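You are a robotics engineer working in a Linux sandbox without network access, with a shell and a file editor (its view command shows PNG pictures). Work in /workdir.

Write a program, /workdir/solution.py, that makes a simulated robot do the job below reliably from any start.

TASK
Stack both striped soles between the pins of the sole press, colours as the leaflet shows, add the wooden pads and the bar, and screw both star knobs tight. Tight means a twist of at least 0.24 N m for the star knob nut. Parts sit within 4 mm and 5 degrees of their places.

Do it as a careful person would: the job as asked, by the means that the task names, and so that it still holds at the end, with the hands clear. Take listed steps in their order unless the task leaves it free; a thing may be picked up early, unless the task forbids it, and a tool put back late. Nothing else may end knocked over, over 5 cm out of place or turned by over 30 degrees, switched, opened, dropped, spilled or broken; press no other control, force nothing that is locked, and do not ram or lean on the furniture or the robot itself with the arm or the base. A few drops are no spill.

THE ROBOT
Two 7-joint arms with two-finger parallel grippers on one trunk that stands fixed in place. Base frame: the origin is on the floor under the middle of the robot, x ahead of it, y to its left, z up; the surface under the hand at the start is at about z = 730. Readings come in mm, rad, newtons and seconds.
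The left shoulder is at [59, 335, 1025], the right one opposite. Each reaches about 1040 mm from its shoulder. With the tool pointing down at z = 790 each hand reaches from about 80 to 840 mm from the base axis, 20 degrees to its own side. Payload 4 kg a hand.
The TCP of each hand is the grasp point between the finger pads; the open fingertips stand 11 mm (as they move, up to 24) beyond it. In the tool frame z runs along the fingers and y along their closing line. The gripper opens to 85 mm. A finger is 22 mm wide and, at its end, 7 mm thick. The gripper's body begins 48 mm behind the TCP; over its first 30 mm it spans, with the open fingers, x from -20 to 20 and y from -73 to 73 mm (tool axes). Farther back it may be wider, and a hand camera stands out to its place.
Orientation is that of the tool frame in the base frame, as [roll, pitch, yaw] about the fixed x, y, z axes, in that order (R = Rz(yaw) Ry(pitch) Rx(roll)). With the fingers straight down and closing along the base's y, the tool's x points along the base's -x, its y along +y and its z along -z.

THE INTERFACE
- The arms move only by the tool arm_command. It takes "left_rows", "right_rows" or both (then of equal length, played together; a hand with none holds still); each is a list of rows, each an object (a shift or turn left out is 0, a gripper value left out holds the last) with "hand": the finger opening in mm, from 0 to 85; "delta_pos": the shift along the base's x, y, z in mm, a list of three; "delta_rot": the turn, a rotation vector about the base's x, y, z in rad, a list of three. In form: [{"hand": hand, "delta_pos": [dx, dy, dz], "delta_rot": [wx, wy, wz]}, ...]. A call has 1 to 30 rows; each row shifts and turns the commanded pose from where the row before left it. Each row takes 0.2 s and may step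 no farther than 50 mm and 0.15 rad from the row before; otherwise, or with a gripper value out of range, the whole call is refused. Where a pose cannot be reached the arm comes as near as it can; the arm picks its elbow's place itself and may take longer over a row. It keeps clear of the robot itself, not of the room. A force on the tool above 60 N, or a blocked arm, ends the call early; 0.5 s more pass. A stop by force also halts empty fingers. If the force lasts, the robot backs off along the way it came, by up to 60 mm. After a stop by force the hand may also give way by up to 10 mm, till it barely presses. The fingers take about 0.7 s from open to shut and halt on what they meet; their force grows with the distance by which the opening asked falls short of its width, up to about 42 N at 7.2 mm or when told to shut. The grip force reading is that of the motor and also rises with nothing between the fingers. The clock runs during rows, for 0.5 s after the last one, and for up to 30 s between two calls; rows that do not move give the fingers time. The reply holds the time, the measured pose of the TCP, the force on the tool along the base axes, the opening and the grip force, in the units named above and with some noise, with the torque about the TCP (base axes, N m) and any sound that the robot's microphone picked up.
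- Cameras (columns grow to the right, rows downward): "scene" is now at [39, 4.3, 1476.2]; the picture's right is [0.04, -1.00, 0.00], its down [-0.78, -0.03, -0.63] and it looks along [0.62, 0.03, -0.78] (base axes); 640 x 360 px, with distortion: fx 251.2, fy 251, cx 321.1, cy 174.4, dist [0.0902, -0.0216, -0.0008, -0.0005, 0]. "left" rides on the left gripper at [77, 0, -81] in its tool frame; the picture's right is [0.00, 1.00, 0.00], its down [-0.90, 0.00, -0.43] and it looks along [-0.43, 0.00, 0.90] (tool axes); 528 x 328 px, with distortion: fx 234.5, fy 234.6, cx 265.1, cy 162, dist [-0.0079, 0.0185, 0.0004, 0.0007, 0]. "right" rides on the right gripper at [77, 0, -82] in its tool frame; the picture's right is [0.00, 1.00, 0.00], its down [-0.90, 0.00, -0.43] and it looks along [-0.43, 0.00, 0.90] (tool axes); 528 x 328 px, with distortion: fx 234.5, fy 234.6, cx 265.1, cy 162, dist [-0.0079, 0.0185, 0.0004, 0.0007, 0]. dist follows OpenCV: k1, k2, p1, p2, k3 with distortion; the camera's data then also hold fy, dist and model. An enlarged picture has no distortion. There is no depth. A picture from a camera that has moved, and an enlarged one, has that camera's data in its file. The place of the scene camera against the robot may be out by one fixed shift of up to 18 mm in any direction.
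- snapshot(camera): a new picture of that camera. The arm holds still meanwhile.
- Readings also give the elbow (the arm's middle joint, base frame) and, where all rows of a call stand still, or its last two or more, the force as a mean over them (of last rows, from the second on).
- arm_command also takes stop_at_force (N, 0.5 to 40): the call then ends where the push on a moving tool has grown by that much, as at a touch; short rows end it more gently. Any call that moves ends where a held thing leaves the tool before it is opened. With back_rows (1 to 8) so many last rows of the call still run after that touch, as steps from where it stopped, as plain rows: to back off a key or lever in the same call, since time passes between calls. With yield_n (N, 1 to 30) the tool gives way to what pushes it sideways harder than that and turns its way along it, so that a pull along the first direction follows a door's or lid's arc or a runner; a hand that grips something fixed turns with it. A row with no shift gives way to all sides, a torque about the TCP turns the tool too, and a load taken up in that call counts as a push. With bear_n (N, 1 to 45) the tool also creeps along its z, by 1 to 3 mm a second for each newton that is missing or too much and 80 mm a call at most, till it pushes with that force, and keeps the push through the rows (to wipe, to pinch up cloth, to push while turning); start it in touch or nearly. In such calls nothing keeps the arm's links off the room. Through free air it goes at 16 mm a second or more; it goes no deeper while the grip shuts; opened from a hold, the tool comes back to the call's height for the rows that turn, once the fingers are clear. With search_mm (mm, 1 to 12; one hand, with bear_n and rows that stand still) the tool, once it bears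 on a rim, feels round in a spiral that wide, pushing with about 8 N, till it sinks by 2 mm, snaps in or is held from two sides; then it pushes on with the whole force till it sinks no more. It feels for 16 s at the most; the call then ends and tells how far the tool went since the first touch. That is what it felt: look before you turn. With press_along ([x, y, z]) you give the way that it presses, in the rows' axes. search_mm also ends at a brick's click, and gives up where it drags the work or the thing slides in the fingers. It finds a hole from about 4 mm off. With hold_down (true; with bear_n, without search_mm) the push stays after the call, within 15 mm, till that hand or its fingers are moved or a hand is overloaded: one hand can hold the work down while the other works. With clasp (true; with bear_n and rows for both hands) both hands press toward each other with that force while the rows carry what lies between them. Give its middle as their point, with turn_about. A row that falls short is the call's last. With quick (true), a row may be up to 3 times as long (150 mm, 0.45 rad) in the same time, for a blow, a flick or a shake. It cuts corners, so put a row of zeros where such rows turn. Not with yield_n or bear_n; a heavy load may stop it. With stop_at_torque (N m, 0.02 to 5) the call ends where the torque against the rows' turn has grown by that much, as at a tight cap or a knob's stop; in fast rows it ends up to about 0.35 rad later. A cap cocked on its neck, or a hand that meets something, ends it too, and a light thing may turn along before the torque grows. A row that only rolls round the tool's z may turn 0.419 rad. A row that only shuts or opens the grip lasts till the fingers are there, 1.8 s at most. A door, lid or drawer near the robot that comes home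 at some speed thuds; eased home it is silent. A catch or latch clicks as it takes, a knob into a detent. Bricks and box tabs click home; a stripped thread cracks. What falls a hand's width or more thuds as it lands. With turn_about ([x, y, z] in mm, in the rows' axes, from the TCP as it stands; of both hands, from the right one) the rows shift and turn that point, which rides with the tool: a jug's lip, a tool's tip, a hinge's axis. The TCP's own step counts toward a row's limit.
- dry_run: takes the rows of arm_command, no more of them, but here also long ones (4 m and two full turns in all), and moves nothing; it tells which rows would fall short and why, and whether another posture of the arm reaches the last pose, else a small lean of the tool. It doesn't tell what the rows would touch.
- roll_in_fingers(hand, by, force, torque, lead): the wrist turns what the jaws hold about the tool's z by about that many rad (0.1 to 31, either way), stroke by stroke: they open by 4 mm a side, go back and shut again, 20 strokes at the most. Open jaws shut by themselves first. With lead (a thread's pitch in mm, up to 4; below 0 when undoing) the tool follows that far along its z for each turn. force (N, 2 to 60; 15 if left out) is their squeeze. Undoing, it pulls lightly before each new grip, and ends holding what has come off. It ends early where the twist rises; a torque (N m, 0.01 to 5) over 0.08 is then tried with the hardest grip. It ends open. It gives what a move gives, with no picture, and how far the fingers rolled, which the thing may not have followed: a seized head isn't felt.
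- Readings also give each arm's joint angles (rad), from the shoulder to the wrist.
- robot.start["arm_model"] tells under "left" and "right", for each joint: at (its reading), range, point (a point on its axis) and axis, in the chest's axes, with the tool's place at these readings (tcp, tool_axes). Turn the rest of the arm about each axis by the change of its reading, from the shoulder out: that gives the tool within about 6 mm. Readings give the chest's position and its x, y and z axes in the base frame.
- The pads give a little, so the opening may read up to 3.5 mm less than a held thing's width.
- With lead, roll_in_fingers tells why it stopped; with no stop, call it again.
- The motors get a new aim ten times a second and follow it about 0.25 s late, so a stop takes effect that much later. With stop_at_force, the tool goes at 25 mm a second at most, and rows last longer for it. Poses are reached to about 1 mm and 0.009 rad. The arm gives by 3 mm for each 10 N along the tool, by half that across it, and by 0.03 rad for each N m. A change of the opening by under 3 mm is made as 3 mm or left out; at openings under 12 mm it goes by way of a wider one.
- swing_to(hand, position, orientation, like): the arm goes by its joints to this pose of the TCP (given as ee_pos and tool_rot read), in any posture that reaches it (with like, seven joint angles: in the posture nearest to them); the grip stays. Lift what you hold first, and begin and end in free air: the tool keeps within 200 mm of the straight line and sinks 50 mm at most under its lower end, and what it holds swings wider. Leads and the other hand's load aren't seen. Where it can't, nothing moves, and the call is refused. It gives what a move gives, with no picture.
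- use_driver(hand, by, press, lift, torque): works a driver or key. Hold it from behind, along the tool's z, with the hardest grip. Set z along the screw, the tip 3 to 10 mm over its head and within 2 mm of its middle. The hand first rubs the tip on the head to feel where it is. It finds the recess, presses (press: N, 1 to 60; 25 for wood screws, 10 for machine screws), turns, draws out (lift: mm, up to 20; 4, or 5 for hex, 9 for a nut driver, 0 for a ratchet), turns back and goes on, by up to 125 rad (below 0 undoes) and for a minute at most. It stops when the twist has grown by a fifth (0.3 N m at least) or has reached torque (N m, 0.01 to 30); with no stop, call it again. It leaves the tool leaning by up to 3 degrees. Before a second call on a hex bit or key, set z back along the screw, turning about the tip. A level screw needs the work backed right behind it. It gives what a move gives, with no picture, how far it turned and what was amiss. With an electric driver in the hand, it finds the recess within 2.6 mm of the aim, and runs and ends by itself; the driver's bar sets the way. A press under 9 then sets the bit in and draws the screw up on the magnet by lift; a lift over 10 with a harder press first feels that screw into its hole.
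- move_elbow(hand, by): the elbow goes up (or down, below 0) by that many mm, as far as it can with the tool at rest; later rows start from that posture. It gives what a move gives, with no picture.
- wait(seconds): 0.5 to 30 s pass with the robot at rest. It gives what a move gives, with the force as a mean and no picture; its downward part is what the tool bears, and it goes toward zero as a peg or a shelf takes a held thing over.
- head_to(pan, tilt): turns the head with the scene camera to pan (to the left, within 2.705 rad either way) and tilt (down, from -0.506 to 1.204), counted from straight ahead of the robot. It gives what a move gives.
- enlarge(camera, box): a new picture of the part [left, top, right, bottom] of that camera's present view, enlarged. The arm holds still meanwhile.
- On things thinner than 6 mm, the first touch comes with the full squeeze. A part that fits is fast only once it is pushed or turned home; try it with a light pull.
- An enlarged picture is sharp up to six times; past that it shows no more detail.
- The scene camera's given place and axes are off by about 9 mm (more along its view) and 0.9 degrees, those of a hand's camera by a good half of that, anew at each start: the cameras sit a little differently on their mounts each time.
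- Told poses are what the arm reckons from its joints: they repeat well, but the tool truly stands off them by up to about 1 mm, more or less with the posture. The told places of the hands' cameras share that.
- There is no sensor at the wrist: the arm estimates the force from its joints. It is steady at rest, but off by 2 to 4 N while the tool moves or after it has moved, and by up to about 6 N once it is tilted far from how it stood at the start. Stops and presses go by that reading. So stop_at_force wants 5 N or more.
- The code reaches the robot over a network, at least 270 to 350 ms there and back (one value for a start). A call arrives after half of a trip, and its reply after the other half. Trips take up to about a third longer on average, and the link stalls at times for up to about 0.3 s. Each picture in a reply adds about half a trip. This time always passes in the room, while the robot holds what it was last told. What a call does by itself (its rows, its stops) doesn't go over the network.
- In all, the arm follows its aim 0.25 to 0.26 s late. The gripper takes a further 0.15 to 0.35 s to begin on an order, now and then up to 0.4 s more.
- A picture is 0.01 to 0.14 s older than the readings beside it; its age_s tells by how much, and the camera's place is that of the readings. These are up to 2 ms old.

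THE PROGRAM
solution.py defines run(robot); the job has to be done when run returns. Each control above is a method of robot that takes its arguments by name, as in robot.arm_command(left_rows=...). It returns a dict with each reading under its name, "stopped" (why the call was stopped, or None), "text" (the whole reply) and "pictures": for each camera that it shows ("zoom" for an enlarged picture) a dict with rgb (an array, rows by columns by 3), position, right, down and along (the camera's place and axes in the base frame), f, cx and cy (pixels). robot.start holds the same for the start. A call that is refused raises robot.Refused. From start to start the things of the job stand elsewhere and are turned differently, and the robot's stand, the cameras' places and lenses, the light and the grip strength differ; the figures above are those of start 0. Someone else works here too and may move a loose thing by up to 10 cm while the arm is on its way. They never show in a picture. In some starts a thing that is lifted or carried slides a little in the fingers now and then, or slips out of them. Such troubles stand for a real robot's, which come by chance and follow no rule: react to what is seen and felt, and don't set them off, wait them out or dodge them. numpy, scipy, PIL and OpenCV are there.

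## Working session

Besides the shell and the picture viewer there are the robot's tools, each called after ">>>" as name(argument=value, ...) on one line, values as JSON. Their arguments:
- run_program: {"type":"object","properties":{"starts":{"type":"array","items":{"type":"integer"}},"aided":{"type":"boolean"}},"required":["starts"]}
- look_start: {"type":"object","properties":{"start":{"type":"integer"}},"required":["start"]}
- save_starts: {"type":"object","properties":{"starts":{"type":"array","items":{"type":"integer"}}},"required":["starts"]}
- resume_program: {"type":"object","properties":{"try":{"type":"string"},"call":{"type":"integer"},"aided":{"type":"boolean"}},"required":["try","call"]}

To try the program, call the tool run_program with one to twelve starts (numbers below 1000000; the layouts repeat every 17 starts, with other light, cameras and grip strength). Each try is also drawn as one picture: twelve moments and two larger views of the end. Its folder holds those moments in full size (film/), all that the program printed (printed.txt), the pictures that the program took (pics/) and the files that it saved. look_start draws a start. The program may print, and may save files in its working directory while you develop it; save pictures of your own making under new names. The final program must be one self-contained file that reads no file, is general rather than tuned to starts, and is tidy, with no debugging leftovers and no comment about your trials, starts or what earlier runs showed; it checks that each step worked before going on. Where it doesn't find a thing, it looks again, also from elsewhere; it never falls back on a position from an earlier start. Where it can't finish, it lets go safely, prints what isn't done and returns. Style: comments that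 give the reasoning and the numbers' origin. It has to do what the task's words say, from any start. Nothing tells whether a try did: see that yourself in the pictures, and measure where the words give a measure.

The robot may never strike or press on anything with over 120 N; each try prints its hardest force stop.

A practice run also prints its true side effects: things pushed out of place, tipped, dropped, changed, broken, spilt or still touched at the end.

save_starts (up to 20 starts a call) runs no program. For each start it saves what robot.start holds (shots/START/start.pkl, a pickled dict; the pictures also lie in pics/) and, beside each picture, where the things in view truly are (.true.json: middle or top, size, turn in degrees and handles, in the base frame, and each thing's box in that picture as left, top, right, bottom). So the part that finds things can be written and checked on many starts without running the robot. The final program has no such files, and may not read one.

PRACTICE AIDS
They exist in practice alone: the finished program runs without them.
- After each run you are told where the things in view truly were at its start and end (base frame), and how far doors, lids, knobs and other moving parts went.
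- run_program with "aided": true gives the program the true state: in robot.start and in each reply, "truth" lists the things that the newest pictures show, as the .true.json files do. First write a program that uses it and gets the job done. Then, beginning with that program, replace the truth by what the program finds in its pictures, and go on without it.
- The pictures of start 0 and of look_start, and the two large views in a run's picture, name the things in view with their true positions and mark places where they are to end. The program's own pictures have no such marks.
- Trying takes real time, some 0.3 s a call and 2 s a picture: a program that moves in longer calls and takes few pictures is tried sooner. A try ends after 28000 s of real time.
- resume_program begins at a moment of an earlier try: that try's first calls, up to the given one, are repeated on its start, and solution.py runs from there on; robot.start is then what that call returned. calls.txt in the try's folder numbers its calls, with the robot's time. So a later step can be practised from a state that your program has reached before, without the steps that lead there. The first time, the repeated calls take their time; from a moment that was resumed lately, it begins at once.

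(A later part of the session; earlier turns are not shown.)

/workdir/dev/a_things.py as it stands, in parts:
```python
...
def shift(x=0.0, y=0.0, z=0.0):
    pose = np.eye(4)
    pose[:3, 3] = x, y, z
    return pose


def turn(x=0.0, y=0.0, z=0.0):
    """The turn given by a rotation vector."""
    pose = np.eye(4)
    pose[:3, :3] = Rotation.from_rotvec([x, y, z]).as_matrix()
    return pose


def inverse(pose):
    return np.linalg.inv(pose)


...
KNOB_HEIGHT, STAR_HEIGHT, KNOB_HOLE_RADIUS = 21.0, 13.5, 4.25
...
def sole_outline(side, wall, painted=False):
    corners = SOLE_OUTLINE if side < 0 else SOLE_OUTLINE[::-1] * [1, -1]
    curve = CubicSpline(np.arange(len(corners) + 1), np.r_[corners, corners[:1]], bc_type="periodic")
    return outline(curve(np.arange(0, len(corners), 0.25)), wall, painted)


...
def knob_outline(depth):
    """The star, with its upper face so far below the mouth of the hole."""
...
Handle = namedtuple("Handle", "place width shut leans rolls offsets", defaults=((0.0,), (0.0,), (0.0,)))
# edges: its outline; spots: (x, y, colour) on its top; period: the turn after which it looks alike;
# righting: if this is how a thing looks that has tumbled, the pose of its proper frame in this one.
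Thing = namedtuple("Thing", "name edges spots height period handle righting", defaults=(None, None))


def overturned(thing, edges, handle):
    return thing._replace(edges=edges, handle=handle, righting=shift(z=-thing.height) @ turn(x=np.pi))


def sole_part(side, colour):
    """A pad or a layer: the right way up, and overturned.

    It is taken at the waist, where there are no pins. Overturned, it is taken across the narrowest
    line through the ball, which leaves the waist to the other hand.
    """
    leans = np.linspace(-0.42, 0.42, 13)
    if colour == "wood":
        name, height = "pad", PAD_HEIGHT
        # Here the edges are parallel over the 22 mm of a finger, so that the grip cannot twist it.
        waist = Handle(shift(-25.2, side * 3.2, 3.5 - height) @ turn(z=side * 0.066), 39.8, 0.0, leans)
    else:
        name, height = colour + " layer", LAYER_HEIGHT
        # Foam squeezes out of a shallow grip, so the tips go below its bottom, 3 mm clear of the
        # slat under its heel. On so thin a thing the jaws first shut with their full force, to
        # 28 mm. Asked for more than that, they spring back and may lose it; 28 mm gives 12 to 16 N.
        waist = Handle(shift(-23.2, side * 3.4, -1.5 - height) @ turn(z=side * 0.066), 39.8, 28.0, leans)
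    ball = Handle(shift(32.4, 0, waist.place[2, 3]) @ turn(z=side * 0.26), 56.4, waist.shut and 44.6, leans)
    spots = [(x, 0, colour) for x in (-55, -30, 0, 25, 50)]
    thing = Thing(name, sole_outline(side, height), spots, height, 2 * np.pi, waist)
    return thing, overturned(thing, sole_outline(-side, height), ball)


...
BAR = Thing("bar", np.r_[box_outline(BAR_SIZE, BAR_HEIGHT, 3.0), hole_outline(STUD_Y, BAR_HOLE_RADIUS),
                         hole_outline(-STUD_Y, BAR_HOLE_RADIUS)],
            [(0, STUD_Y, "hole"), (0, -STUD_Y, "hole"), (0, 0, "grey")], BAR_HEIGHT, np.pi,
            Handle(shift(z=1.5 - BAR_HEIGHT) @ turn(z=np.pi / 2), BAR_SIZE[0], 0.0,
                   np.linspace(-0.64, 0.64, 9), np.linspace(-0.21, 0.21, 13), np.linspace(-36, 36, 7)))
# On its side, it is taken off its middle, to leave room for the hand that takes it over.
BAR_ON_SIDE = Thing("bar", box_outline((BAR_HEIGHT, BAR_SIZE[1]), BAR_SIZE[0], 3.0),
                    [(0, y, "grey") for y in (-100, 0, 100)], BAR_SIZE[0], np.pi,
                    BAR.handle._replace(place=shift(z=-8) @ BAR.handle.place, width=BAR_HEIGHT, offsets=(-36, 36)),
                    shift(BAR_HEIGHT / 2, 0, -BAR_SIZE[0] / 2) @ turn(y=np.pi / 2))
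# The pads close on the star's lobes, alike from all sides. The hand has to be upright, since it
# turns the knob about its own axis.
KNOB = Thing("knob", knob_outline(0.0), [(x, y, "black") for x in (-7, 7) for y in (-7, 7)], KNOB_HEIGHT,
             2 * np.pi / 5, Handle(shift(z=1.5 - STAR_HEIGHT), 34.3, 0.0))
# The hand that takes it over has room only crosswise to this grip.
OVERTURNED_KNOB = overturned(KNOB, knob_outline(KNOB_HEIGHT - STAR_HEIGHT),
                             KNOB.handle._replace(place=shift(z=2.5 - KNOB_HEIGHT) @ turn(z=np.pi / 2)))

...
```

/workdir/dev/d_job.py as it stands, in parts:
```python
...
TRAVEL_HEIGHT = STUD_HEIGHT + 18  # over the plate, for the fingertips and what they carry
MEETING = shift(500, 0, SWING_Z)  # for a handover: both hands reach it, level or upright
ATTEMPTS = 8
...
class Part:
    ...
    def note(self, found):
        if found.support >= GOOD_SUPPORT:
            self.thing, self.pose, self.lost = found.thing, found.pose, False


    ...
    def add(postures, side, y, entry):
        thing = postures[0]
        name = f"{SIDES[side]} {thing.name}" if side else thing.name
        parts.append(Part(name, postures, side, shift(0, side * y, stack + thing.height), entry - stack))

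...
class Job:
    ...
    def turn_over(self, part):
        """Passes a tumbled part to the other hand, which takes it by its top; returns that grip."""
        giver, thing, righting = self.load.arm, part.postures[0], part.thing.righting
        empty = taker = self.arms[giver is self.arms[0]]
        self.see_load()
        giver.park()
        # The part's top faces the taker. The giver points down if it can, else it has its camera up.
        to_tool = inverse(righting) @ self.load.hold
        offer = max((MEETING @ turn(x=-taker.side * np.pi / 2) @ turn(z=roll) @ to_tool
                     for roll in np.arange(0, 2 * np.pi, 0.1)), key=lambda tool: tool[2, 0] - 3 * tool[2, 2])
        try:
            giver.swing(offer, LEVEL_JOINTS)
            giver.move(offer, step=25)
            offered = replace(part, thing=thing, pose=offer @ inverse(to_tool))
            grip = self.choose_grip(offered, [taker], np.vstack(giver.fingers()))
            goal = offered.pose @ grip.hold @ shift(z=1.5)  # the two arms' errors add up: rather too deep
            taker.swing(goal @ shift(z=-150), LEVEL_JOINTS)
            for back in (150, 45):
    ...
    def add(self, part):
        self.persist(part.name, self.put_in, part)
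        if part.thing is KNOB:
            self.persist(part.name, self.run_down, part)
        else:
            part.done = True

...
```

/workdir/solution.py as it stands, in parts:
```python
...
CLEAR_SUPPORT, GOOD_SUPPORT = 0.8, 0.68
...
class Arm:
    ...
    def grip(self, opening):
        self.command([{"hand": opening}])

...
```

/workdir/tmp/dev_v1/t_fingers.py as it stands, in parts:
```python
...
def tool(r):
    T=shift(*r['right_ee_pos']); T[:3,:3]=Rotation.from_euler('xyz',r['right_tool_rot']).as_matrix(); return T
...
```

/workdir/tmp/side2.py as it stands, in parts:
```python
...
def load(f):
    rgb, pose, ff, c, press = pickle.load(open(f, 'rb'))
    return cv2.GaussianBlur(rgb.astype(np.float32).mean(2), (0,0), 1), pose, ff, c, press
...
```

```bash
cd /workdir && cat dev/b_vision.py && cat dev/e_debug.py && cat dev/build.sh
```

```text
# --------------------------------------------------------------------------------- pictures

def camera_pose(picture):
    pose = shift(*picture["position"])
    axes = np.c_[picture["right"], picture["down"], picture["along"]]
    pose[:3, :3] = Rotation.from_matrix(axes).as_matrix()
    return pose


def enlarged(robot, camera, pose, points):
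    """A new picture, as much enlarged as still shows the points to the camera at that pose."""
    lens = robot.start["pictures"][camera]
    size = np.array(lens["rgb"].shape[1::-1], float)
    local = apply(inverse(pose), points)
    uv = np.clip(local[:, :2] / np.maximum(local[:, 2:], 1.0) * lens["f"] + [lens["cx"], lens["cy"]], 0, size)
    half = size / 2 * max(*(np.ptp(uv, axis=0) / size), 1 / 6)  # past six times there is no more detail
    middle = np.clip((uv.min(0) + uv.max(0)) / 2, half, size - half)
    box = np.round(np.r_[middle - half, middle + half]).tolist()
    return robot.enlarge(camera=camera, box=box)["pictures"]["zoom"]


def around(thing, pose, margin):
    """The corners of a box round the thing."""
    x, y = np.abs(thing.edges[:, :2]).max(0) + margin
    return apply(pose, corners_of((-x, -y, -thing.height), (x, y, 0)))


def sample(image, uv):
    uv = uv.astype(np.float32)
    return cv2.remap(image, uv[..., 0], uv[..., 1], cv2.INTER_LINEAR, borderMode=cv2.BORDER_REPLICATE)


def greys(rgb):
    """The unsaturated, not too dark pixels: mostly the table."""
    pixels = rgb.reshape(-1, 3)
    chosen = (pixels.min(1) > 0.75 * pixels.max(1)) & (pixels.max(1) > 60)
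    return pixels[chosen] if chosen.any() else pixels


def colour_cast(picture):
    grey = greys(cv2.GaussianBlur(picture["rgb"].astype(np.float32), (0, 0), 2))
    return np.median(grey / grey.mean(1, keepdims=True), 0)


class View:
    """An undistorted picture, the camera's pose, and the pixels that the own fingers hide."""

    def __init__(self, picture, pose, cast, blockers=()):
        self.rgb = (picture["rgb"] / cast).astype(np.float32)
        self.pose, self.f = pose, picture["f"]
        self.centre = np.array([picture["cx"], picture["cy"]])
        self.smooth = cv2.GaussianBlur(self.rgb, (0, 0), 1.0)
        self.slope_v, self.slope_u = np.gradient(self.smooth, axis=(0, 1))
        self.grain = np.median(np.linalg.norm(self.slope_u, axis=2))
        # The table's brightness lies between these; floor, shadows and white things are grey too.
        self.table = np.percentile(greys(self.smooth).max(1), (50, 85))
        self.free = np.zeros(self.rgb.shape[:2], np.float32)
        self.free[3:-3, 3:-3] = 1
        for corners in blockers:
            cv2.fillConvexPoly(self.free, cv2.convexHull(self.project(corners).astype(np.int32)), 0)

    def local(self, points):
        return (points - self.pose[:3, 3]) @ self.pose[:3, :3]

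    def project(self, points):
        local = self.local(points)
        return local[..., :2] / np.maximum(local[..., 2:], 1.0) * self.f + self.centre

    def pixel_size(self, points):
        return np.maximum(self.local(points)[..., 2], 1.0) / self.f

    def sees(self, uv):
        return sample(self.free, uv.reshape(len(uv), -1, 2)).reshape(uv.shape[:-1]) > 0.99


def colour_mask(rgb, colour, table):
    """Which pixels have the colour; `table` is the range of the table's brightness in that picture."""
    hue, saturation, value = cv2.split(cv2.cvtColor(rgb, cv2.COLOR_RGB2HSV))
    if colour == "hole":  # a dark spot of some 10 mm, in a top view with 2 mm pixels
        return value < 0.8 * cv2.morphologyEx(value, cv2.MORPH_CLOSE, np.ones((8, 8), np.uint8))
    brownish = (12 < hue) & (hue < 39)
    # Orange and wood share their hue; their saturations are about 0.77 and 0.55.
    return {"black": (saturation < 0.3) & (value < 0.65 * table[1]),
            "white": (saturation < 0.17) & (value > 0.9 * table[0]),
            "grey": saturation < 0.25,
            "blue": (195 < hue) & (hue < 235) & (saturation > 0.4),
            "yellow": (40 < hue) & (hue < 70) & (saturation > 0.35),
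            "orange": brownish & (saturation > 0.665),
            "wood": brownish & (0.35 < saturation) & (saturation <= 0.665),
            "green": (95 < hue) & (hue < 185) & (saturation > 0.09)}[colour]


# --------------------------------------------------------------------- fitting an outline

Edges = namedtuple("Edges", "points target normal pixel wall painted found")
Fit = namedtuple("Fit", "thing pose support")


def find_edges(view, edges, pose, reach):
    """Seeks the picture's edge within `reach` mm of each visible point of the outline."""
    points, outward = edges[:, POINT], edges[:, OUTWARD]
    uv = view.project(apply(pose, points))
    along = view.project(apply(pose, points + 0.1 * np.cross([0, 0, 1], outward))) - uv
    along /= np.linalg.norm(along, axis=1, keepdims=True) + 1e-9
    normal = np.c_[-along[:, 1], along[:, 0]]
    pixel = view.pixel_size(apply(pose, points))
    # A side wall that faces the camera has two edges. Far apart, each is sought by itself; close
    # together, the one that is found may be either.
    foot = points - edges[:, [WALL]] * [0, 0, 1]
    wall = np.maximum(((view.project(apply(pose, foot)) - uv) * normal).sum(1), 0) * pixel
    apart = wall > 2 * reach + 3 * pixel
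    wall[apart] = 0
    points = np.r_[points, foot[apart]]
    rows = np.r_[np.arange(len(edges)), np.flatnonzero(apart)]
    uv = view.project(apply(pose, points)) + (normal * (wall / pixel / 2)[:, None])[rows]
    span = ((reach + wall / 2) / pixel + 1.5)[rows]
    seen = view.sees(uv) & view.sees(uv - normal[rows] * span[:, None])
    if not seen.any():
        return None
    points, rows, uv, span = points[seen], rows[seen], uv[seen], span[seen]
    along, normal, painted = along[rows], normal[rows], edges[rows, PAINTED] > 0

    offsets = np.linspace(-1, 1, 41) * span[:, None]
    line = uv[:, None] + normal[:, None] * offsets[..., None]
    slope = 0
    for aside in (-2, 0, 2):  # a mean along the edge, against the grain
        at = line + aside * along[:, None]
        slope += (sample(view.slope_u, at) * normal[:, None, [0]]
                  + sample(view.slope_v, at) * normal[:, None, [1]]) / 3
    brightness = sample(view.smooth, line).min(2)
    ridge = (brightness - brightness.min(1, keepdims=True)) / 3
    strength = np.where(painted[:, None], ridge, np.linalg.norm(slope, axis=2))
    before, middle, after = strength[:, :-2], strength[:, 1:-1], strength[:, 2:]
    # The faces are plain, so the first clear edge from the inside is the thing's own; later ones
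    # belong to its shadow or to what lies behind it.
    least = np.maximum(np.where(painted, 0.9, 0.35) * strength.max(1), 2.0 * view.grain)
    peaks = (middle > before) & (middle >= after) & (middle > least[:, None])
    first = np.arange(len(rows)), peaks.argmax(1)
    bend = np.minimum(before[first] - 2 * middle[first] + after[first], -1e-6)
    between = np.clip((before[first] - after[first]) / (2 * bend), -1, 1)
    offset = offsets[:, 1:-1][first] + between * span / 20
    target = uv + normal * offset[:, None]
    return Edges(points, target, normal, pixel[rows], wall[rows], painted, peaks.any(1) & view.sees(target))


def edge_misses(view, found, pose):
    """How far (mm) each edge lies outside the outline, and how a step of the pose changes that."""
    world = apply(pose, found.points)
    local = view.local(world)
    misses = ((found.target - view.project(world)) * found.normal).sum(1) * found.pixel
    misses -= found.wall * (misses > found.wall / 2)
    depthwise = -(found.normal * local[:, :2]).sum(1) / local[:, 2]
    by_shift = np.c_[found.normal, depthwise] @ view.pose[:3, :3].T @ pose[:3, :3]
    # Blur and glare make all edges of a thing seem a little further out or in: the last column.
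    return misses, np.c_[by_shift, np.cross(found.points, by_shift), found.pixel * ~found.painted]


def shows_colour(view, thing, pose):
    """Whether most of the thing's top, as far as it is in view, has its colour."""
    spots = [spot for spot in thing.spots if spot[2] != "hole"]
    if not spots:
        return True
    uv = view.project(apply(pose, [(x, y, 0) for x, y, _ in spots]))
    right = colour_mask(sample(view.smooth, uv[:, None]), spots[0][2], view.table)[:, 0]
    seen = view.sees(uv)
    return 2 * (right & seen).sum() >= seen.sum()


def fit(views, thing, guess, spread, reach=6.0, locked=(0, 0, 0)):
    """Refines a pose. `spread` is how far the guess may be off: (xy, z, tilt, yaw).

    `locked` is an axis of the thing about which it cannot have turned. The support is the share
    of the visible outline that has an edge where it should.
    """
    xy, z, tilt, yaw = spread
    stiffness = np.diag(1 / np.array([xy, xy, z, tilt, tilt, yaw, 0.15]) ** 2)
    stiffness[3:6, 3:6] += np.outer(locked, locked) / 0.001 ** 2
    pose, swell = guess, 0.0
    for reach in np.r_[np.geomspace(reach, 1.0, 5), 1.0]:
        edges = [(view, found) for view in views if (found := find_edges(view, thing.edges, pose, reach))]
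        if sum(len(found.points) for _, found in edges) < len(thing.edges) / 4:
            return Fit(thing, guess, 0.0)
        found = Edges(*map(np.concatenate, zip(*(found for _, found in edges))))
        tolerance = np.sqrt((reach / 3) ** 2 + (0.5 * found.pixel) ** 2 + (found.wall / 3) ** 2)
        for _ in range(4):
            misses, slopes = map(np.concatenate, zip(*(edge_misses(*each, pose) for each in edges)))
            misses -= swell * slopes[:, 6]
            weights = found.found / (tolerance ** 2 * (1 + (misses / tolerance) ** 2) ** 2)
            step = np.linalg.solve(
                slopes.T * weights @ slopes + stiffness,
                slopes.T * weights @ misses - stiffness @ np.r_[difference(guess, pose), swell])
            pose, swell = stepped(pose, step[:6]), swell + step[6]
    support = np.mean(found.found & (abs(misses) < 1.5 * tolerance))
    return Fit(thing, pose, support * shows_colour(views[0], thing, pose))


# -------------------------------------------------------------------- searching a picture

def search(view, thing, plane, radius, count=4):
    """Poses, best first, at which the thing may lie with its top in the plane, near its origin."""
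    step = 2.0
    size = int(np.abs(thing.edges[:, :2]).max() * 1.25 / step) + 2
    half = int(radius / step) + size
    ticks = np.arange(-half, half + 1) * step
    grid = apply(plane, np.stack(np.meshgrid(ticks, ticks, [0], indexing="ij"), -1)[:, :, 0])
    uv = view.project(grid)
    seen = view.sees(uv)
    if not seen.any():
        return []
    blur = max(0.4 * step / np.median(view.pixel_size(grid)[seen]), 0.6)
    top = sample(cv2.GaussianBlur(view.rgb, (0, 0), blur), uv)
    masks = {colour: cv2.dilate((colour_mask(top, colour, view.table) & seen).astype(np.uint8), np.ones((3, 3)))
             for *_, colour in thing.spots}
    # Edge directions as doubled angles, so that light-on-dark and dark-on-light count alike, and
    # with their strength capped, so that a faint outline beats a few strong stray lines.
    slope_x, slope_y = np.gradient(np.log(top + 20), axis=(0, 1))
    field = ((slope_x + 1j * slope_y) ** 2).sum(2) * seen
    field /= abs(field) + 0.003
    field = cv2.GaussianBlur(np.dstack([field.real, field.imag]).astype(np.float32), (0, 0), 1.0)

    best = np.zeros((2 * (half - size) + 1,) * 2, np.float32)
    best_yaw = best.copy()
    for yaw in np.arange(-thing.period / 2, thing.period / 2, min(3.0 / (size * step), 0.1) * 1.6):
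        facing = turn(z=yaw)
        cells = np.round(apply(facing, thing.edges[:, POINT])[:, :2] / step).astype(int) + size
        outward = apply(facing, thing.edges[:, OUTWARD])
        doubled = (outward[:, 0] + 1j * outward[:, 1]) ** 2 / len(cells)
        template = np.zeros((2 * size + 1, 2 * size + 1, 2), np.float32)
        np.add.at(template, tuple(cells.T), np.c_[doubled.real, doubled.imag])
        right_colour = 0.0
        for x, y, colour in thing.spots:
            i, j = np.round(apply(facing, [x, y, 0])[:2] / step).astype(int) + size
            right_colour += masks[colour][i:i + len(best), j:j + len(best)] / len(thing.spots)
        score = cv2.matchTemplate(field, template, cv2.TM_CCORR) * right_colour ** 2 * (right_colour > 0.55)
        best_yaw[score > best] = yaw
        best = np.maximum(best, score)

    poses = []
    while len(poses) < count and best.max() > 0.12:
        i, j = np.unravel_index(best.argmax(), best.shape)
        poses.append(plane @ shift(ticks[i + size], ticks[j + size]) @ turn(z=best_yaw[i, j]))
        best[max(i - 6, 0):i + 7, max(j - 6, 0):j + 7] = 0
    return poses


# On a thing, 80 % and more of the outline has an edge; on shadows, slats or its mirror image, 55 %.
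CLEAR_SUPPORT, GOOD_SUPPORT = 0.8, 0.68
PRESS_SUPPORT = 0.55  # its pins and studs hide a part of its lines; a wrong fit has 35 %
NOTHING = Fit(None, None, 0.0)


def best_of(fits):
    return max(fits, key=lambda found: found.support, default=NOTHING)


def seek(view, things, planes, radius, spread):
    """The best fit of one of the things about one of the planes; a clear one ends the search."""
    best = NOTHING
    for plane in planes:
        best = best_of([best] + [fit([view], thing, pose, spread)
                                 for thing in things for pose in search(view, thing, plane, radius)])
        if best.support >= CLEAR_SUPPORT:
            break
    return best




# ================= DEBUG =================
import pickle, time, traceback
np.set_printoptions(suppress=True, precision=1, linewidth=220)
DBG = dict(fits=[], n=0, truth=None, t=0, calls=0, overlay=0)
def pp(T): return 'None' if T is None else '%s %s' % (T[:3, 3], np.degrees(rotvec(T)).round(2).tolist())
class Spy:
    def __init__(s, robot): s._r = robot; s.start = robot.start; s.Refused = robot.Refused
    def __getattr__(s, name):
        f = getattr(s._r, name)
        def g(**kw):
            try: r = f(**kw); DBG['calls'] += 1
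            except s.Refused as e: print('   REFUSED', DBG['calls'], name, kw['hand'], np.round(kw['position']), np.round(kw['orientation'], 2).tolist()); raise
            if 't' in r: DBG['t'] = r['t']
            if name == 'swing_to': print('   SWING', DBG['calls'], kw['hand'], np.round(kw['position']), np.round(r[kw['hand'] + '_joint angles'], 2).tolist(), r[kw['hand'] + '_elbow'], r[kw['hand'] + '_finger_gap'])
            for n in ('left', 'right'):
                if n + '_rows' in kw and r[n + '_elbow'][2] < 1020: print('   ELBOW', DBG['calls'], n, r[n + '_elbow'], np.round(r[n + '_joint angles'], 2).tolist())
            if r.get('truth') is not None and r.get('pictures'): DBG['truth'] = r['truth']
            if r.get('stopped'): print('   STOP call', DBG['calls'], name, r['stopped'])
            if name == 'roll_in_fingers': print('   ROLL', kw, {k: v for k, v in r.items() if not k.startswith(('left', 'right', 'chest', 'text', 'truth', 'pictures', 'head', 'stops'))}, r[kw['hand'] + '_ee_pos'], r[kw['hand'] + '_joint angles'][6])
            extra = {k: v for k, v in r.items() if not k.startswith(('left', 'right', 'chest', 'text', 'truth', 'pictures', 'head', 'stops', 'stopped', 'fingers', 'strokes')) and k != 't' and 'times' not in k and 'hardest' not in k}
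            if extra and 'taken' not in extra: print('   EXTRA call', DBG['calls'], extra)
            return r
        return g
_fit = fit
def fit(views, thing, guess, spread, reach=6.0, **k):
    f = _fit(views, thing, guess, spread, reach, **k); DBG['fits'].append((views, thing, f)); return f
def overlay(views, thing, pose, tag):
    for k, v in enumerate(views):
        im = cv2.resize(v.rgb.clip(0, 255).astype(np.uint8)[:, :, ::-1], None, fx=2, fy=2)
        im[cv2.resize(v.free, None, fx=2, fy=2) < .5] //= 2
        if pose is not None:
            for u in (v.project(apply(pose, thing.edges[:, :3])) * 2 + .5): cv2.circle(im, tuple(np.round(u * 16).astype(int).clip(-1e6, 1e6).astype(int).tolist()), 16, (0, 0, 255), -1, cv2.LINE_AA, 4)
        cv2.imwrite('o%03d_%s%s.jpg' % (DBG['calls'], tag, 'abc'[k] if k else ''), im)
def true_near(thing, pose):
    key = {'bar': 'bar', 'knob': 'knob', 'pad': 'pad'}.get(thing.name.split()[-1]) or thing.name.split()[0]
    c = [t for t in DBG['truth'] or [] if key in t['name']]
    if not c or pose is None: return ''
    mid = apply(pose, [0, 0, -thing.height / 2]); t = min(c, key=lambda t: np.linalg.norm(mid - t['centre']))
    return 'err %s true yaw %s tilt %s' % (mid - t['centre'], t.get('yaw'), t.get('tilt'))
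def wrap(cls, name, after):
    f = getattr(cls, name)
    def g(self, *a, **k):
        DBG['fits'] = []; t = time.process_time()
        try: r = f(self, *a, **k)
        except Setback: after(self, a, None, time.process_time() - t, True); raise
        after(self, a, r, time.process_time() - t, False); return r
    setattr(cls, name, g)
def after_look(tag):
    def a(self, args, r, cpu, failed):
        if not DBG['fits']: return
        arm, part = (self.load.arm, self.load.part) if tag == 'hand' else (args[0].arm, args[0]) if tag == 'knob' else args[:2]
        if tag == 'hand': views, thing, f = DBG['fits'][-1]; f = r[0]
        elif failed or tag == 'knob': views, thing, f = max(DBG['fits'], key=lambda x: x[2].support)
        else: views, thing, f = next(x for x in DBG['fits'][::-1] if x[2].pose is part.pose)
        if tag == 'look' and not failed and DBG['fits'][-1][2] is f and len(DBG['fits']) > 2: print('      free', pp(DBG['fits'][-2][2].pose), '%.2f' % DBG['fits'][-2][2].support)
        print('  [%d t%.0f] %s %s%s sup %.2f n%d' % (DBG['calls'], DBG['t'], tag, part.name + '^' * (thing.righting is not None), ' FAILED' * failed, f.support, len(DBG['fits'])), pp(f.pose), true_near(thing, f.pose),
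              ('| hold %s gap %.1f f %.1f' % (pp(r[1] @ DOWN), arm.gap, arm.reading[arm.name + '_finger_force']) if tag == 'hand' and r is not None else ''), '| seat', difference(arm.press @ part.seat, f.pose)[:3])
        overlay(views, thing, f.pose, tag)
        if failed or f.support < 0.8:
            pickle.dump(dict(views=[(v.rgb.astype(np.float16), v.pose, v.f, v.centre, v.free > .5) for v in views], name=part.name + '^' * (thing.righting is not None), fits=[x[2].pose for x in DBG['fits']], tool=arm.pose, gap=arm.gap, seat=arm.press @ part.seat), open('v%03d.pkl' % DBG['calls'], 'wb'))
    return a
wrap(Job, 'look_at', after_look('look')); wrap(Job, 'look_in_hand', after_look('hand'))
def after_cal(self, a, r, cpu, failed):
    print('CAL', self.name, 'mount err', difference(self.told_mount, self.mount) * [1, 1, 1, 1e3, 1e3, 1e3], 'press', pp(self.press), 'cpu %.1f' % cpu, self.reading[self.name + '_joint angles'])
    by = {}
    for v, th, f in DBG['fits']: by.setdefault(id(v[0]), []).append((v, f))
    for l in by.values():
        v, f = max(l, key=lambda x: x[1].support)
        print('    sup', [round(float(x[1].support), 2) for x in l], '' if failed else difference(self.press, v[0].pose @ inverse(self.told_mount) @ self.mount @ inverse(v[0].pose) @ f.pose) * [1, 1, 1, 1e3, 1e3, 1e3])
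wrap(Arm, 'calibrate', after_cal)
def after_survey(self, a, r, cpu, failed):
    print('SURVEY cpu %.1f' % cpu)
    for p in a[0]:
        fs = sorted([round(float(f.support), 2) for v, th, f in DBG['fits'] if th is p.postures[0]], reverse=True)
        print('   ', p.name, pp(p.pose), fs[:6])
wrap(Job, 'survey', after_survey)
def after_overlook(self, a, r, cpu, failed):
    part = a[0]
    if not DBG['fits']: print('OVERLOOK', part.name, a[1], 'nothing'); return
    views, thing, f = max(DBG['fits'], key=lambda x: x[2].support)
    print('OVERLOOK [%d]' % DBG['calls'], part.name + '^' * (thing.righting is not None), [max([round(float(x[2].support), 2) for x in DBG['fits'] if x[1] is t], default=0) for t in part.postures], a[1], 'sup %.2f n%d' % (f.support, len(DBG['fits'])), pp(f.pose), true_near(thing, f.pose), 'cpu %.1f' % cpu); overlay(views, thing, f.pose, 'over')
wrap(Job, 'overlook', after_overlook)
_see = Job.see_knob
def see_knob(part):
    DBG['fits'] = []
    try: return _see(part)
    finally:
        if DBG['fits']:
            views, thing, f = max(DBG['fits'], key=lambda x: x[2].support)
            print('   K [%d t%.0f] %s sup %.2f n%d yaw %.1f' % (DBG['calls'], DBG['t'], part.name, f.support, len(DBG['fits']), np.degrees(yaw_of(f.pose)) % 72), true_near(thing, f.pose), '| seat', difference(part.arm.press @ part.seat, f.pose)[:3], 'gap %.0f' % part.arm.gap)
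            overlay(views, thing, f.pose, 'knob')
            if f.support < 0.8: pickle.dump(dict(views=[(v.rgb.astype(np.float16), v.pose, v.f, v.centre, v.free > .5) for v in views], name=part.name, fits=[x[2].pose for x in DBG['fits']], tool=part.arm.pose, gap=part.arm.gap, seat=part.arm.press @ part.seat), open('v%03d.pkl' % DBG['calls'], 'wb'))
Job.see_knob = staticmethod(see_knob)
_wr = Arm.wrench
def wrench(self, angle):
    log = []; cmd = self.command
    def c(rows, **k): r = cmd(rows, **k); log.append((round(self.twist, 2), self.gap, self.reading[self.name + '_finger_force'])); return r
    self.command = c
    try: t = _wr(self, angle)
    finally: del self.command
    print('   W [%d] %s %.2f twist %.2f' % (DBG['calls'], self.name, angle, t), [x[0] for x in log], [x[1] for x in log[:-1]], log[-2][2]); return t
Arm.wrench = wrench
def after_grip(self, a, g, cpu, failed):
    if g: print('GRIP', a[0].name, g.arm.name, 'hold', pp(g.hold @ DOWN), 'roll', np.degrees(rotvec(g.roll)), 'cpu %.1f' % cpu, g.arm.reading[g.arm.name + '_joint angles'])
wrap(Job, 'choose_grip', after_grip)
_rr = Job.reach_round
def reach_round(arm, goal, height):
    print('      reach', pp(goal @ DOWN), 'aside %.1f' % DBG['aside'][0], 'room %.1f' % DBG['aside'][1]); _rr(arm, goal, height)
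Job.reach_round = staticmethod(reach_round)
_mr = most_room
def most_room(boxes, tool, points):
    r = _mr(boxes, tool, points); DBG['aside'] = difference(tool, r[1])[1], r[0]; return r
def save_state(job, name):
    pickle.dump(dict(arms=[{k: v for k, v in a.__dict__.items() if k not in ('robot', 'reading')} for a in job.arms], parts=[(p.pose, p.done, p.lost) for p in job.parts],
                     job={k: v for k, v in job.__dict__.items() if k not in ('robot', 'arms', 'parts', 'load')}, pics=job.robot.start['pictures']), open(name, 'wb'))
_add = Job.add
def add(self, part):
    if part.done: return
    print('== %s at call %d t %.0f' % (part.name, DBG['calls'], DBG['t'])); save_state(self, 's%03d.pkl' % DBG['calls']); _add(self, part)
Job.add = add
_run = run
def run(robot):
    spy = Spy(robot)
    try:
        if RESUME:
            s = pickle.load(open(RESUME, 'rb')); spy.start = dict(robot.start, pictures=s['pics']); DBG['calls'] = int(RESUME[-7:-4])
            def resumed(job):
                job.__dict__.update(s['job'])
                for a, d in zip(job.arms, s['arms']): a.__dict__.update(d)
                for p, d in zip(job.parts, s['parts']): p.pose, p.done, p.lost, p.thing = (d + (False,))[:3] + (p.postures[0],)
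                Job.survey, survey = (lambda j, p: setattr(Job, 'survey', survey)), Job.survey
            Job.find_press = resumed
        _run(spy)
    except Exception: print(traceback.format_exc())

    if 'truth' in robot.start:
        spy.snapshot(camera='scene'); print('FINAL', [(t['name'].split()[0], t['centre'], t.get('yaw'), t.get('tilt')) for t in DBG['truth'] if any(k in t['name'] for k in ('layer', 'pad', 'bar', 'knob'))])
    print('\n'.join('.' + ' ' * 399 for _ in range(6)))
    print('END calls', DBG['calls'], 't', DBG['t'], 'cpu', time.process_time())
#!/bin/bash
# build.sh [final | path of state pickle to resume from]
cd /workdir
cat dev/a_things.py dev/b_vision.py dev/c_arm.py dev/d_job.py > solution.py
if [ "$1" != final ]; then cat dev/e_debug.py >> solution.py; [ -f dev/f_extra.py ] && cat dev/f_extra.py >> solution.py; if [ -n "$1" ]; then echo "RESUME = '/workdir/$1'" >> solution.py; else echo "RESUME = None" >> solution.py; fi; fi
python -m pyflakes solution.py 2>/dev/null; python -c "exec(open('solution.py').read())"
```

```bash
cd /workdir && for k in 7 13; do echo "=== $k"; grep -E "^The |^test|^LAID|^SET|OVERLOOK|ELBOW|REFUSED|EXTRA|STOP|FAILED|Error" runs/039_start$k/printed.txt | cut -c1-200; done; echo; awk '/^LAID/{f=1} f' runs/039_start9/printed.txt | head -50 | cut -c1-230
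```

```text
=== 7
   REFUSED 118 swing_to right [ 528.  -13. 1049.] [-3.13, -0.31, 0.01]
   STOP call 133 arm_command stopped in row 23 (left hand): the force on the tool changed by as much as was asked; the commanded pose now lies on the row's line, as far along as the tool got
LAID {'name': 'press bar', 'centre': [707.0, -102.0, 737.0], 'size': [262.0, 26.0, 14.0], 'yaw': 83.0, 'tilt': 180, 'foot_top_z': [730.0, 744.0]}
OVERLOOK [141] bar [1.0, 0.57] [639.  -89.4 799.5] sup 1.00 n8 [ 706.3 -100.3  744. ] [-0.88, -4.59, -7.3] err [-0.1  1.6 -0. ] true yaw 83.0 tilt 180 cpu 1.4
SET {'name': 'press bar', 'centre': [550.0, -120.0, 763.0], 'size': [262.0, 26.0, 14.0], 'yaw': 90.0, 'tilt': 180, 'foot_top_z': [756.0, 770.0]}
   STOP call 193 arm_command stopped in row 26 (right hand): the force on the tool changed by as much as was asked; the commanded pose now lies on the row's line, as far along as the tool got
LAID {'name': 'star knob nut', 'centre': [370.0, -128.0, 740.0], 'size': [35.0, 35.0, 21.0], 'yaw': -61.0, 'tilt': 0, 'foot_top_z': [730.0, 751.0]}
OVERLOOK [201] left knob [0.97, 0.82] [ 415.  -149.   770.4] sup 0.97 n8 [ 368.5 -126.9  750.2] [1.33, -1.74, 10.65] err [-1.2  1.3 -0.3] true yaw -61.0 tilt 0 cpu 0.2
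SET {'name': 'star knob nut', 'centre': [550.0, -4.0, 818.0], 'size': [35.0, 35.0, 21.0], 'yaw': -73.0, 'tilt': 0, 'foot_top_z': [808.0, 829.0]}
LAID {'name': 'star knob nut', 'centre': [414.0, -133.0, 740.0], 'size': [35.0, 35.0, 21.0], 'yaw': -128.0, 'tilt': 180, 'foot_top_z': [730.0, 751.0]}
OVERLOOK [259] right knob^ [0.82, 0.99] [ 414.5 -132.6  752.7] sup 0.99 n8 [ 412.6 -131.6  750.6] [0.23, 0.09, 15.77] err [-1.4  1.5  0.1] true yaw -128.0 tilt 180 cpu 0.2
   STOP call 290 arm_command stopped in row 6 (right hand): the force on the tool changed by as much as was asked; the commanded pose now lies on the row's line, as far along as the tool got
   STOP call 291 arm_command stopped in row 3 (right hand): it sank and bears again, or is held from two sides; the commanded pose is now the measured one
   EXTRA call 291 {'the right tool went since the first touch': [1.2, 0.6, -11.5]}
SET {'name': 'star knob nut', 'centre': [550.0, -236.0, 817.0], 'size': [35.0, 35.0, 21.0], 'yaw': -143.0, 'tilt': 0, 'foot_top_z': [807.0, 828.0]}
=== 13
   REFUSED 119 swing_to right [ 459.  -14. 1036.] [-3.13, -0.28, 0.0]
   STOP call 134 arm_command stopped in row 23 (left hand): the force on the tool changed by as much as was asked; the commanded pose now lies on the row's line, as far along as the tool got
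LAID {'name': 'press bar', 'centre': [683.0, -92.0, 737.0], 'size': [262.0, 26.0, 14.0], 'yaw': 84.0, 'tilt': 0, 'foot_top_z': [730.0, 744.0]}
OVERLOOK [141] bar [1.0, 0.53] [639.8 -91.2 799.4] sup 1.00 n8 [682.5 -93.1 743.2] [-0.59, -0.01, -6.63] err [-0.5 -1.1 -0.8] true yaw 84.0 tilt 0 cpu 1.3
SET {'name': 'press bar', 'centre': [550.0, -120.0, 763.0], 'size': [262.0, 26.0, 14.0], 'yaw': 90.0, 'tilt': 0, 'foot_top_z': [756.0, 770.0]}
   REFUSED 175 swing_to left [ 500.   32. 1020.] [1.85, -1.54, -0.28]
   REFUSED 186 swing_to right [ 380. -500. 1020.] [3.14, 0.0, -0.4]
LAID {'name': 'star knob nut', 'centre': [415.0, -147.0, 740.0], 'size': [35.0, 35.0, 21.0], 'yaw': 139.0, 'tilt': 180, 'foot_top_z': [730.0, 751.0]}
OVERLOOK [199] left knob^ [0.81, 1.0] [ 415.5 -146.   752.3] sup 1.00 n8 [ 414.6 -147.   752. ] [-1.3, -0.63, -5.06] err [-0.3 -0.3  1.5] true yaw 139.0 tilt 180 cpu 0.2
   REFUSED 209 swing_to right [ 501.  -24. 1019.] [1.36, -1.52, -2.93]
SET {'name': 'star knob nut', 'centre': [550.0, -4.0, 818.0], 'size': [35.0, 35.0, 21.0], 'yaw': 144.0, 'tilt': 0, 'foot_top_z': [808.0, 829.0]}
   REFUSED 245 swing_to right [ 501.  -31. 1019.] [-1.78, -1.57, 0.21]
   REFUSED 256 swing_to left [ 380.  500. 1020.] [3.14, 0.0, 0.4]
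LAID {'name': 'star knob nut', 'centre': [415.0, -153.0, 740.0], 'size': [35.0, 35.0, 21.0], 'yaw': -173.0, 'tilt': 180, 'foot_top_z': [730.0, 751.0]}
OVERLOOK [269] right knob^ [0.82, 1.0] [ 415.5 -150.1  752.1] sup 1.00 n8 [ 414.4 -153.4  751.2] [-0.95, -1.04, -29.17] err [-0.5 -0.6  0.7] true yaw -173.0 tilt 180 cpu 0.2
SET {'name': 'star knob nut', 'centre': [550.0, -236.0, 817.0], 'size': [35.0, 35.0, 21.0], 'yaw': -143.0, 'tilt': 0, 'foot_top_z': [807.0, 828.0]}

LAID {'name': 'press bar', 'centre': [728.0, -120.0, 743.0], 'size': [262.0, 26.0, 14.0], 'yaw': 91.0, 'tilt': 90, 'foot_top_z': [730.0, 756.0]}
OVERLOOK [143] bar^ [0.6, 0.96] [ 727.9 -120.3  757.2] sup 0.96 n8 [ 727.8 -122.2  753.6] [1.63, 2.28, 0.32] err [-0.7 -1.8 -2.3] true yaw 91.0 tilt 90 cpu 1.3
GRIP bar right hold [ 0.  28.2  6.4] [14.39, -14.39, 89.16] roll [-0. -0.  0.] cpu 0.1 [0.269, 1.114, -0.195, 0.417, 0.18, 1.573, -0.037]
      free [ 728.8 -121.6  757.9] [-0.79, 2.61, 0.75] 1.00
  [145 t385] look bar^ sup 1.00 n3 [ 728.8 -121.9  757. ] [-0.0, 0.0, 0.74] err [ 0.8 -1.9  1. ] true yaw 91.0 tilt 90  | seat [128.   -1.8 -14. ]
GRIP bar right hold [ -0.  -36.    4.4] [-0.0, -0.0, 90.0] roll [0. 2. 0.] cpu 0.1 [0.07, 1.178, -0.522, 0.56, 0.138, 1.398, 1.271]
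      free [ 728.6 -118.3  756.5] [0.36, -2.88, 0.7] 1.00
  [147 t388] look bar^ sup 1.00 n3 [ 728.6 -117.3  757. ] [-0.0, -0.0, 0.73] err [0.6 2.7 1. ] true yaw 91.0 tilt 90  | seat [127.8   2.8 -14. ]
      free [ 728.9 -117.4  757. ] [0.27, -0.97, 0.68] 1.00
  [149 t390] look bar^ sup 1.00 n3 [ 728.9 -116.6  757. ] [0.0, -0.0, 0.7] err [0.9 3.4 1. ] true yaw 91.0 tilt 90  | seat [128.1   3.4 -14. ]
      reach [ 730.2 -152.6  761.4] [1.57, 1.59, 90.69] aside 0.0 room 4.1
  [155 t402] hand bar^ sup 0.86 n2 [ 729.4 -120.1  862.8] [-0.17, 0.97, 0.7] err [ 1.2 -0.1  0.8] true yaw 91.0 tilt 88 | hold [  0.  -31.8   4.5] [0.78, 1.1, 90.13] gap 14.0 f 33.7 | seat [128.6  -0.1  91.7]
   SWING 157 right [ 536.   -7. 1026.] [0.48, 1.0, -0.25, 0.38, 0.04, 2.04, 2.52] [376.2, -173.9, 1255.0] 14.0
GRIP bar left hold [ 0.  -0.  11.7] [-0.0, 0.0, -90.0] roll [0. 2. 0.] cpu 0.7 [-0.372, 0.155, 0.147, 1.775, -0.026, 1.206, 0.129]
   SWING 159 left [ 500.  160. 1020.] [-0.41, 0.87, -0.16, 1.8, -1.24, 1.61, 0.75] [353.1, 464.0, 1296.1] 85.3
   STOP call 162 arm_command stopped in row 18 (left hand): the force on the tool changed by as much as was asked; the commanded pose now lies on the row's line, as far along as the tool got
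   SWING 165 left [ 380.  500. 1020.] [-0.46, 0.16, 0.04, 1.77, -0.01, 1.21, 0.1] [118.0, 364.9, 1440.0] 84.8
The bar: the right arm did not arrive (out of reach).
GRIP bar right hold [ -0.  -36.    4.2] [-0.0, -0.0, 90.0] roll [-0. -0.  0.] cpu 0.1 [0.26, 1.229, 0.03, 0.325, -0.04, 1.642, 1.332]
      free [ 730.  -114.4  756.4] [0.06, 1.8, 0.81] 1.00
  [175 t468] look bar^ sup 1.00 n3 [ 730.  -113.7  757. ] [-0.0, 0.0, 0.81] err [1.  2.3 1. ] true yaw 91.0 tilt 90  | seat [129.1   6.4 -14. ]
      free [ 729.8 -113.6  757. ] [0.06, 3.8, 0.73] 1.00
  [177 t471] look bar^ sup 1.00 n3 [ 729.8 -113.4  757. ] [0.0, 0.0, 0.73] err [0.8 2.6 1. ] true yaw 91.0 tilt 90  | seat [129.    6.7 -14. ]
      reach [ 730.3 -149.4  761.2] [0.0, 0.0, 90.73] aside -0.0 room 2.0
  [183 t481] hand bar^ sup 0.88 n32 [ 730.2 -113.1  857.8] [-2.77, -0.99, 0.68] err [1.5 3.3 0.8] true yaw 91.0 tilt 90 | hold [ -0.  -37.3   6.8] [2.63, -1.45, 89.96] gap 14.0 f 33.4 | seat [129.5   6.9  86.8]
   SWING 185 right [ 541.   -7. 1031.] [0.5, 0.96, -0.15, 0.41, -0.01, 2.01, 2.54] [366.1, -169.7, 1264.9] 14.0
GRIP bar left hold [ 0.  -0.  11.7] [-0.0, 0.0, -90.0] roll [0. 0. 0.] cpu 0.7 [-0.456, 0.164, 0.037, 1.766, 0.002, 1.215, 0.096]
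   SWING 187 left [ 500.  160. 1020.] [-0.42, 0.87, -0.16, 1.81, -1.24, 1.61, 0.86] [350.9, 464.1, 1297.9] 84.8
The bar: the right arm did not arrive (out of reach).
   EXTRA call 196 {'heard': 'thud'}
   EXTRA call 197 {'heard': 'thud, thud'}
OVERLOOK bar [552.3 -66.5 934.2] nothing
The bar: the left arm did not arrive (out of reach).
OVERLOOK [201] bar^ [0.78, 0.94] [552.3 -66.5 934.2] sup 0.94 n8 [535.  -90.8 760.4] [-7.04, 6.73, 51.79] err [-17.7   0.2 -21.4] true yaw 141.0 tilt 90 cpu 1.4
GRIP bar left hold [ -0.  -39.9   5.6] [7.2, 7.2, -89.79] roll [0. 0. 0.] cpu 0.3 [0.026, 0.169, 0.606, 1.785, -0.096, 1.215, 0.206]
  [204 t543] look bar^ sup 0.96 n2 [536.8 -80.1 784.9] [-2.43, 4.71, 50.69] err [-15.9  12.    3. ] true yaw 141.0 tilt 90  | seat [-63.1  40.1  14.9]
GRIP bar left hold [ -0.  -36.    4.2] [-0.0, 0.0, -90.0] roll [0. 0. 0.] cpu 0.2 [0.668, 1.196, 0.106, 0.394, -0.244, 1.665, 0.047]
  [206 t545] look bar^ sup 0.95 n2 [534.8 -78.2 784.3] [-4.6, 3.98, 50.81] err [-17.5  13.5   2.4] true yaw 141.0 tilt 90  | seat [-65.1  42.   14.2]
  [208 t547] look bar^ sup 0.98 n2 [532.4 -76.3 785.4] [-2.14, 5.59, 50.69] err [-20.5  15.7   3.5] true yaw 141.0 tilt 90  | seat [-67.6  43.9  15.4]
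      reach [560.8 -98.4 789.3] [-5.39, 2.41, -39.23] aside -0.5 room 4.5
  [214 t558] hand bar^ sup 0.67 n32 [549.  -91.1 846.1] [-0.02, -0.04, 50.9] err [-3.   1.9 -0.9] true yaw 141.0 tilt 91 | hold [  2.2 -13.6  19.8] [-4.1, 4.65, -89.99] gap 14.0 f 34.1 | seat [-50.9  29.1  76.1]
The bar: it cannot be made out in the fingers.
   STOP call 217 arm_command stopped in row 21 (left hand): the force on the tool changed by as much as was asked; the commanded pose now lies on the row's line, as far along as the tool got
GRIP bar left hold [ 0.  36.   4.2] [-0.0, 0.0, -90.0] roll [0. 0. 0.] cpu 0.2 [0.7, 1.014, 0.124, 0.81, -0.206, 1.34, 0.099]
      free [517.3 -48.  752.8] [-0.15, -0.07, 51.02] 0.68
  [222 t575] look bar^ sup 0.74 n14 [518.8 -66.2 780.1] [-5.9, -0.16, 51.14] err [-32.6  25.6  -1.9] true yaw 141.0 tilt 90  | seat [-81.1  54.   10. ]
GRIP bar left hold [ 0.  36.   4.2] [-0.0, 0.0, -90.0] roll [0. 0. 0.] cpu 0.2 [0.707, 0.822, 0.108, 1.199, -0.199, 1.15, 0.134]
      free [510.4 -41.1 746.6] [3.96, 3.39, 50.84] 0.66
  [224 t579] look bar^ sup 0.76 n14 [506.9 -56.5 781.8] [-3.07, -2.08, 51.0] err [-44.4  36.1  -0.2] true yaw 141.0 tilt 90  | seat [-93.   63.7  11.7]
GRIP bar left hold [ 0.  36.   4.2] [-0.0, 0.0, -90.0] roll [0. 0. 0.] cpu 0.2 [0.808, 0.719, 0.211, 1.436, -0.236, 0.913, 0.161]
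```

```bash
cd /workdir && sed -n 156,174p runs/039_start9/calls.txt | cut -c1-420; echo; sed -n 186,200p runs/039_start9/calls.txt | cut -c1-420
```

```text
156 408.0 s arm_command
157 416.0 s swing_to
158 417.1 s arm_command
159 422.4 s swing_to
160 423.9 s arm_command
161 425.7 s arm_command
162 430.1 s arm_command
163 432.2 s arm_command
164 434.6 s arm_command
165 439.1 s swing_to
166 440.1 s arm_command
167 447.1 s arm_command
168 449.1 s arm_command
169 454.7 s arm_command
170 461.4 s arm_command
171 462.8 s arm_command
172 465.0 s arm_command
173 467.0 s arm_command
174 468.1 s arm_command

186 496.4 s arm_command
187 501.7 s swing_to
188 503.2 s arm_command
189 505.0 s arm_command
190 509.4 s arm_command
191 510.9 s arm_command
192 512.7 s arm_command
193 514.3 s arm_command
194 516.1 s arm_command
195 519.3 s arm_command
196 520.7 s arm_command
197 522.1 s arm_command
198 526.4 s arm_command
199 527.4 s arm_command
200 532.8 s arm_command
```

```bash
cd /workdir && mkdir -p keep/039 && cp dev/a_things.py dev/b_vision.py dev/c_arm.py dev/d_job.py dev/e_debug.py dev/f_extra.py keep/039/ && grep -n "righting\|BAR_ON_SIDE\|postures" dev/[abcd]_*.py | cut -c1-200; grep -h -E "^    (left|right) knob " runs/0[23]*/printed.txt | sed -E 's/.*\[([0-9.]+)[^[]*$/\1/' | sort | uniq -c | head -30
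```

```text
dev/a_things.py:170:# righting: if this is how a thing looks that has tumbled, the pose of its proper frame in this one.
dev/a_things.py:171:Thing = namedtuple("Thing", "name edges spots height period handle righting", defaults=(None, None))
dev/a_things.py:175:    return thing._replace(edges=edges, handle=handle, righting=shift(z=-thing.height) @ turn(x=np.pi))
dev/a_things.py:222:BAR_ON_SIDE = Thing("bar", box_outline((BAR_HEIGHT, BAR_SIZE[1]), BAR_SIZE[0], 3.0),
dev/d_job.py:17:    postures: tuple  # the things that it may look like; the first is the right way up
dev/d_job.py:42:    def add(postures, side, y, entry):
dev/d_job.py:43:        thing = postures[0]
dev/d_job.py:45:        parts.append(Part(name, postures, side, shift(0, side * y, stack + thing.height), entry - stack))
dev/d_job.py:51:    add((BAR, BAR_ON_SIDE), 0, 0.0, STUD_HEIGHT)
dev/d_job.py:143:                if not other.lost and other.thing.name == part.postures[0].name and other is not part]
dev/d_job.py:150:            thing = part.postures[0]
dev/d_job.py:170:        level = [raised(ground, part.postures[0].height + z) for z in (-6, 18, 42)]
dev/d_job.py:173:        part.note(seek(view, part.postures, level + askew, 130, FALLEN))
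dev/d_job.py:222:            if thing.righting is not None:  # the other arm will take it over and put it in
dev/d_job.py:336:        giver, thing, righting = self.load.arm, part.postures[0], part.thing.righting
dev/d_job.py:341:        to_tool = inverse(righting) @ self.load.hold
dev/d_job.py:413:        return part.thing.righting is None and aside < 4 and height < 0.4 * part.drop
dev/d_job.py:555:        if part.thing.righting is not None:
      1 0.51
      1 0.56
      1 0.6
      1 0.61
      1 0.68
      1 0.74
      2 0.94
      6 0.95
      4 0.96
      6 0.97
      2 0.98
     12 0.99
     14 1.0
```

```bash
cd /workdir && python - <<'EOF'
import re
def sub(path, old, new):
    s = open(path).read(); assert s.count(old) == 1, (path, old, s.count(old)); open(path, 'w').write(s.replace(old, new))
a, d, e = 'dev/a_things.py', 'dev/d_job.py', 'dev/e_debug.py'
sub(a, '''# edges: its outline; spots: (x, y, colour) on its top; period: the turn after which it looks alike;
# righting: if this is how a thing looks that has tumbled, the pose of its proper frame in this one.
Thing = namedtuple("Thing", "name edges spots height period handle righting", defaults=(None, None))


def overturned(thing, edges, handle):
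    return thing._replace(edges=edges, handle=handle, righting=shift(z=-thing.height) @ turn(x=np.pi))
''', '''# edges: its outline; spots: (x, y, colour) on its top; period: the turn after which it looks alike;
# overturned: whether this is how it looks when it has fallen and lies upside down.
Thing = namedtuple("Thing", "name edges spots height period handle overturned", defaults=(None, False))
''')
sub(a, '''    return thing, overturned(thing, sole_outline(-side, height), ball)''',
       '''    return thing, thing._replace(edges=sole_outline(-side, height), handle=ball, overturned=True)''')
s = open(a).read()
i, j = s.index('# On its side, it is taken off its middle'), s.index('# The pads close on the star')
open(a, 'w').write(s[:i] + s[j:])
sub(a, '''OVERTURNED_KNOB = overturned(KNOB, knob_outline(KNOB_HEIGHT - STAR_HEIGHT),
                             KNOB.handle._replace(place=shift(z=2.5 - KNOB_HEIGHT) @ turn(z=np.pi / 2)))''',
'''OVERTURNED_KNOB = KNOB._replace(edges=knob_outline(KNOB_HEIGHT - STAR_HEIGHT), overturned=True,
                                handle=KNOB.handle._replace(place=shift(z=2.5 - KNOB_HEIGHT) @ turn(z=np.pi / 2)))''')
sub(d, 'add((BAR, BAR_ON_SIDE), 0', 'add((BAR,), 0')
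sub(d, 'if thing.righting is not None:  # the other', 'if thing.overturned:  # the other')
sub(d, 'return part.thing.righting is None and aside', 'return not part.thing.overturned and aside')
sub(d, 'if part.thing.righting is not None:', 'if part.thing.overturned:')
sub(d, '''        """Passes a tumbled part to the other hand, which takes it by its top; returns that grip."""
        giver, thing, righting = self.load.arm, part.postures[0], part.thing.righting
''', '''        """Passes an overturned part to the other hand, which takes it by its top; returns that grip."""
        giver, thing = self.load.arm, part.postures[0]
''')
sub(d, '''        # The part's top faces the taker. The giver points down if it can, else it has its camera up.
        to_tool = inverse(righting) @ self.load.hold
''', '''        # Both hands are level: the part's top faces the taker, and the giver has its camera up.
        to_tool = shift(z=-thing.height) @ turn(x=np.pi) @ self.load.hold
''')
sub(d, 'key=lambda tool: tool[2, 0] - 3 * tool[2, 2])', 'key=lambda tool: tool[2, 0])')
sub(d, '''        if found.support >= GOOD_SUPPORT:
            self.thing, self.pose''', '''        # A knob's outline is so short that dark clutter may fit three quarters of it.
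        if found.support >= (CLEAR_SUPPORT if self.postures[0] is KNOB else GOOD_SUPPORT):
            self.thing, self.pose''')
sub(d, "for a handover: both hands reach it, level or upright", "for a handover: both hands reach it when they are level")
s = open(e).read().replace("(thing.righting is not None)", "thing.overturned"); open(e, 'w').write(s)
import numpy as np
exec(open(a).read())
R = shift(z=-14) @ turn(x=np.pi); print(np.allclose(inverse(R), R))
EOF
mv dev/f_extra.py keep/f_extra_039.py; dev/build.sh; grep -n "righting" solution.py
```

```text
True
```

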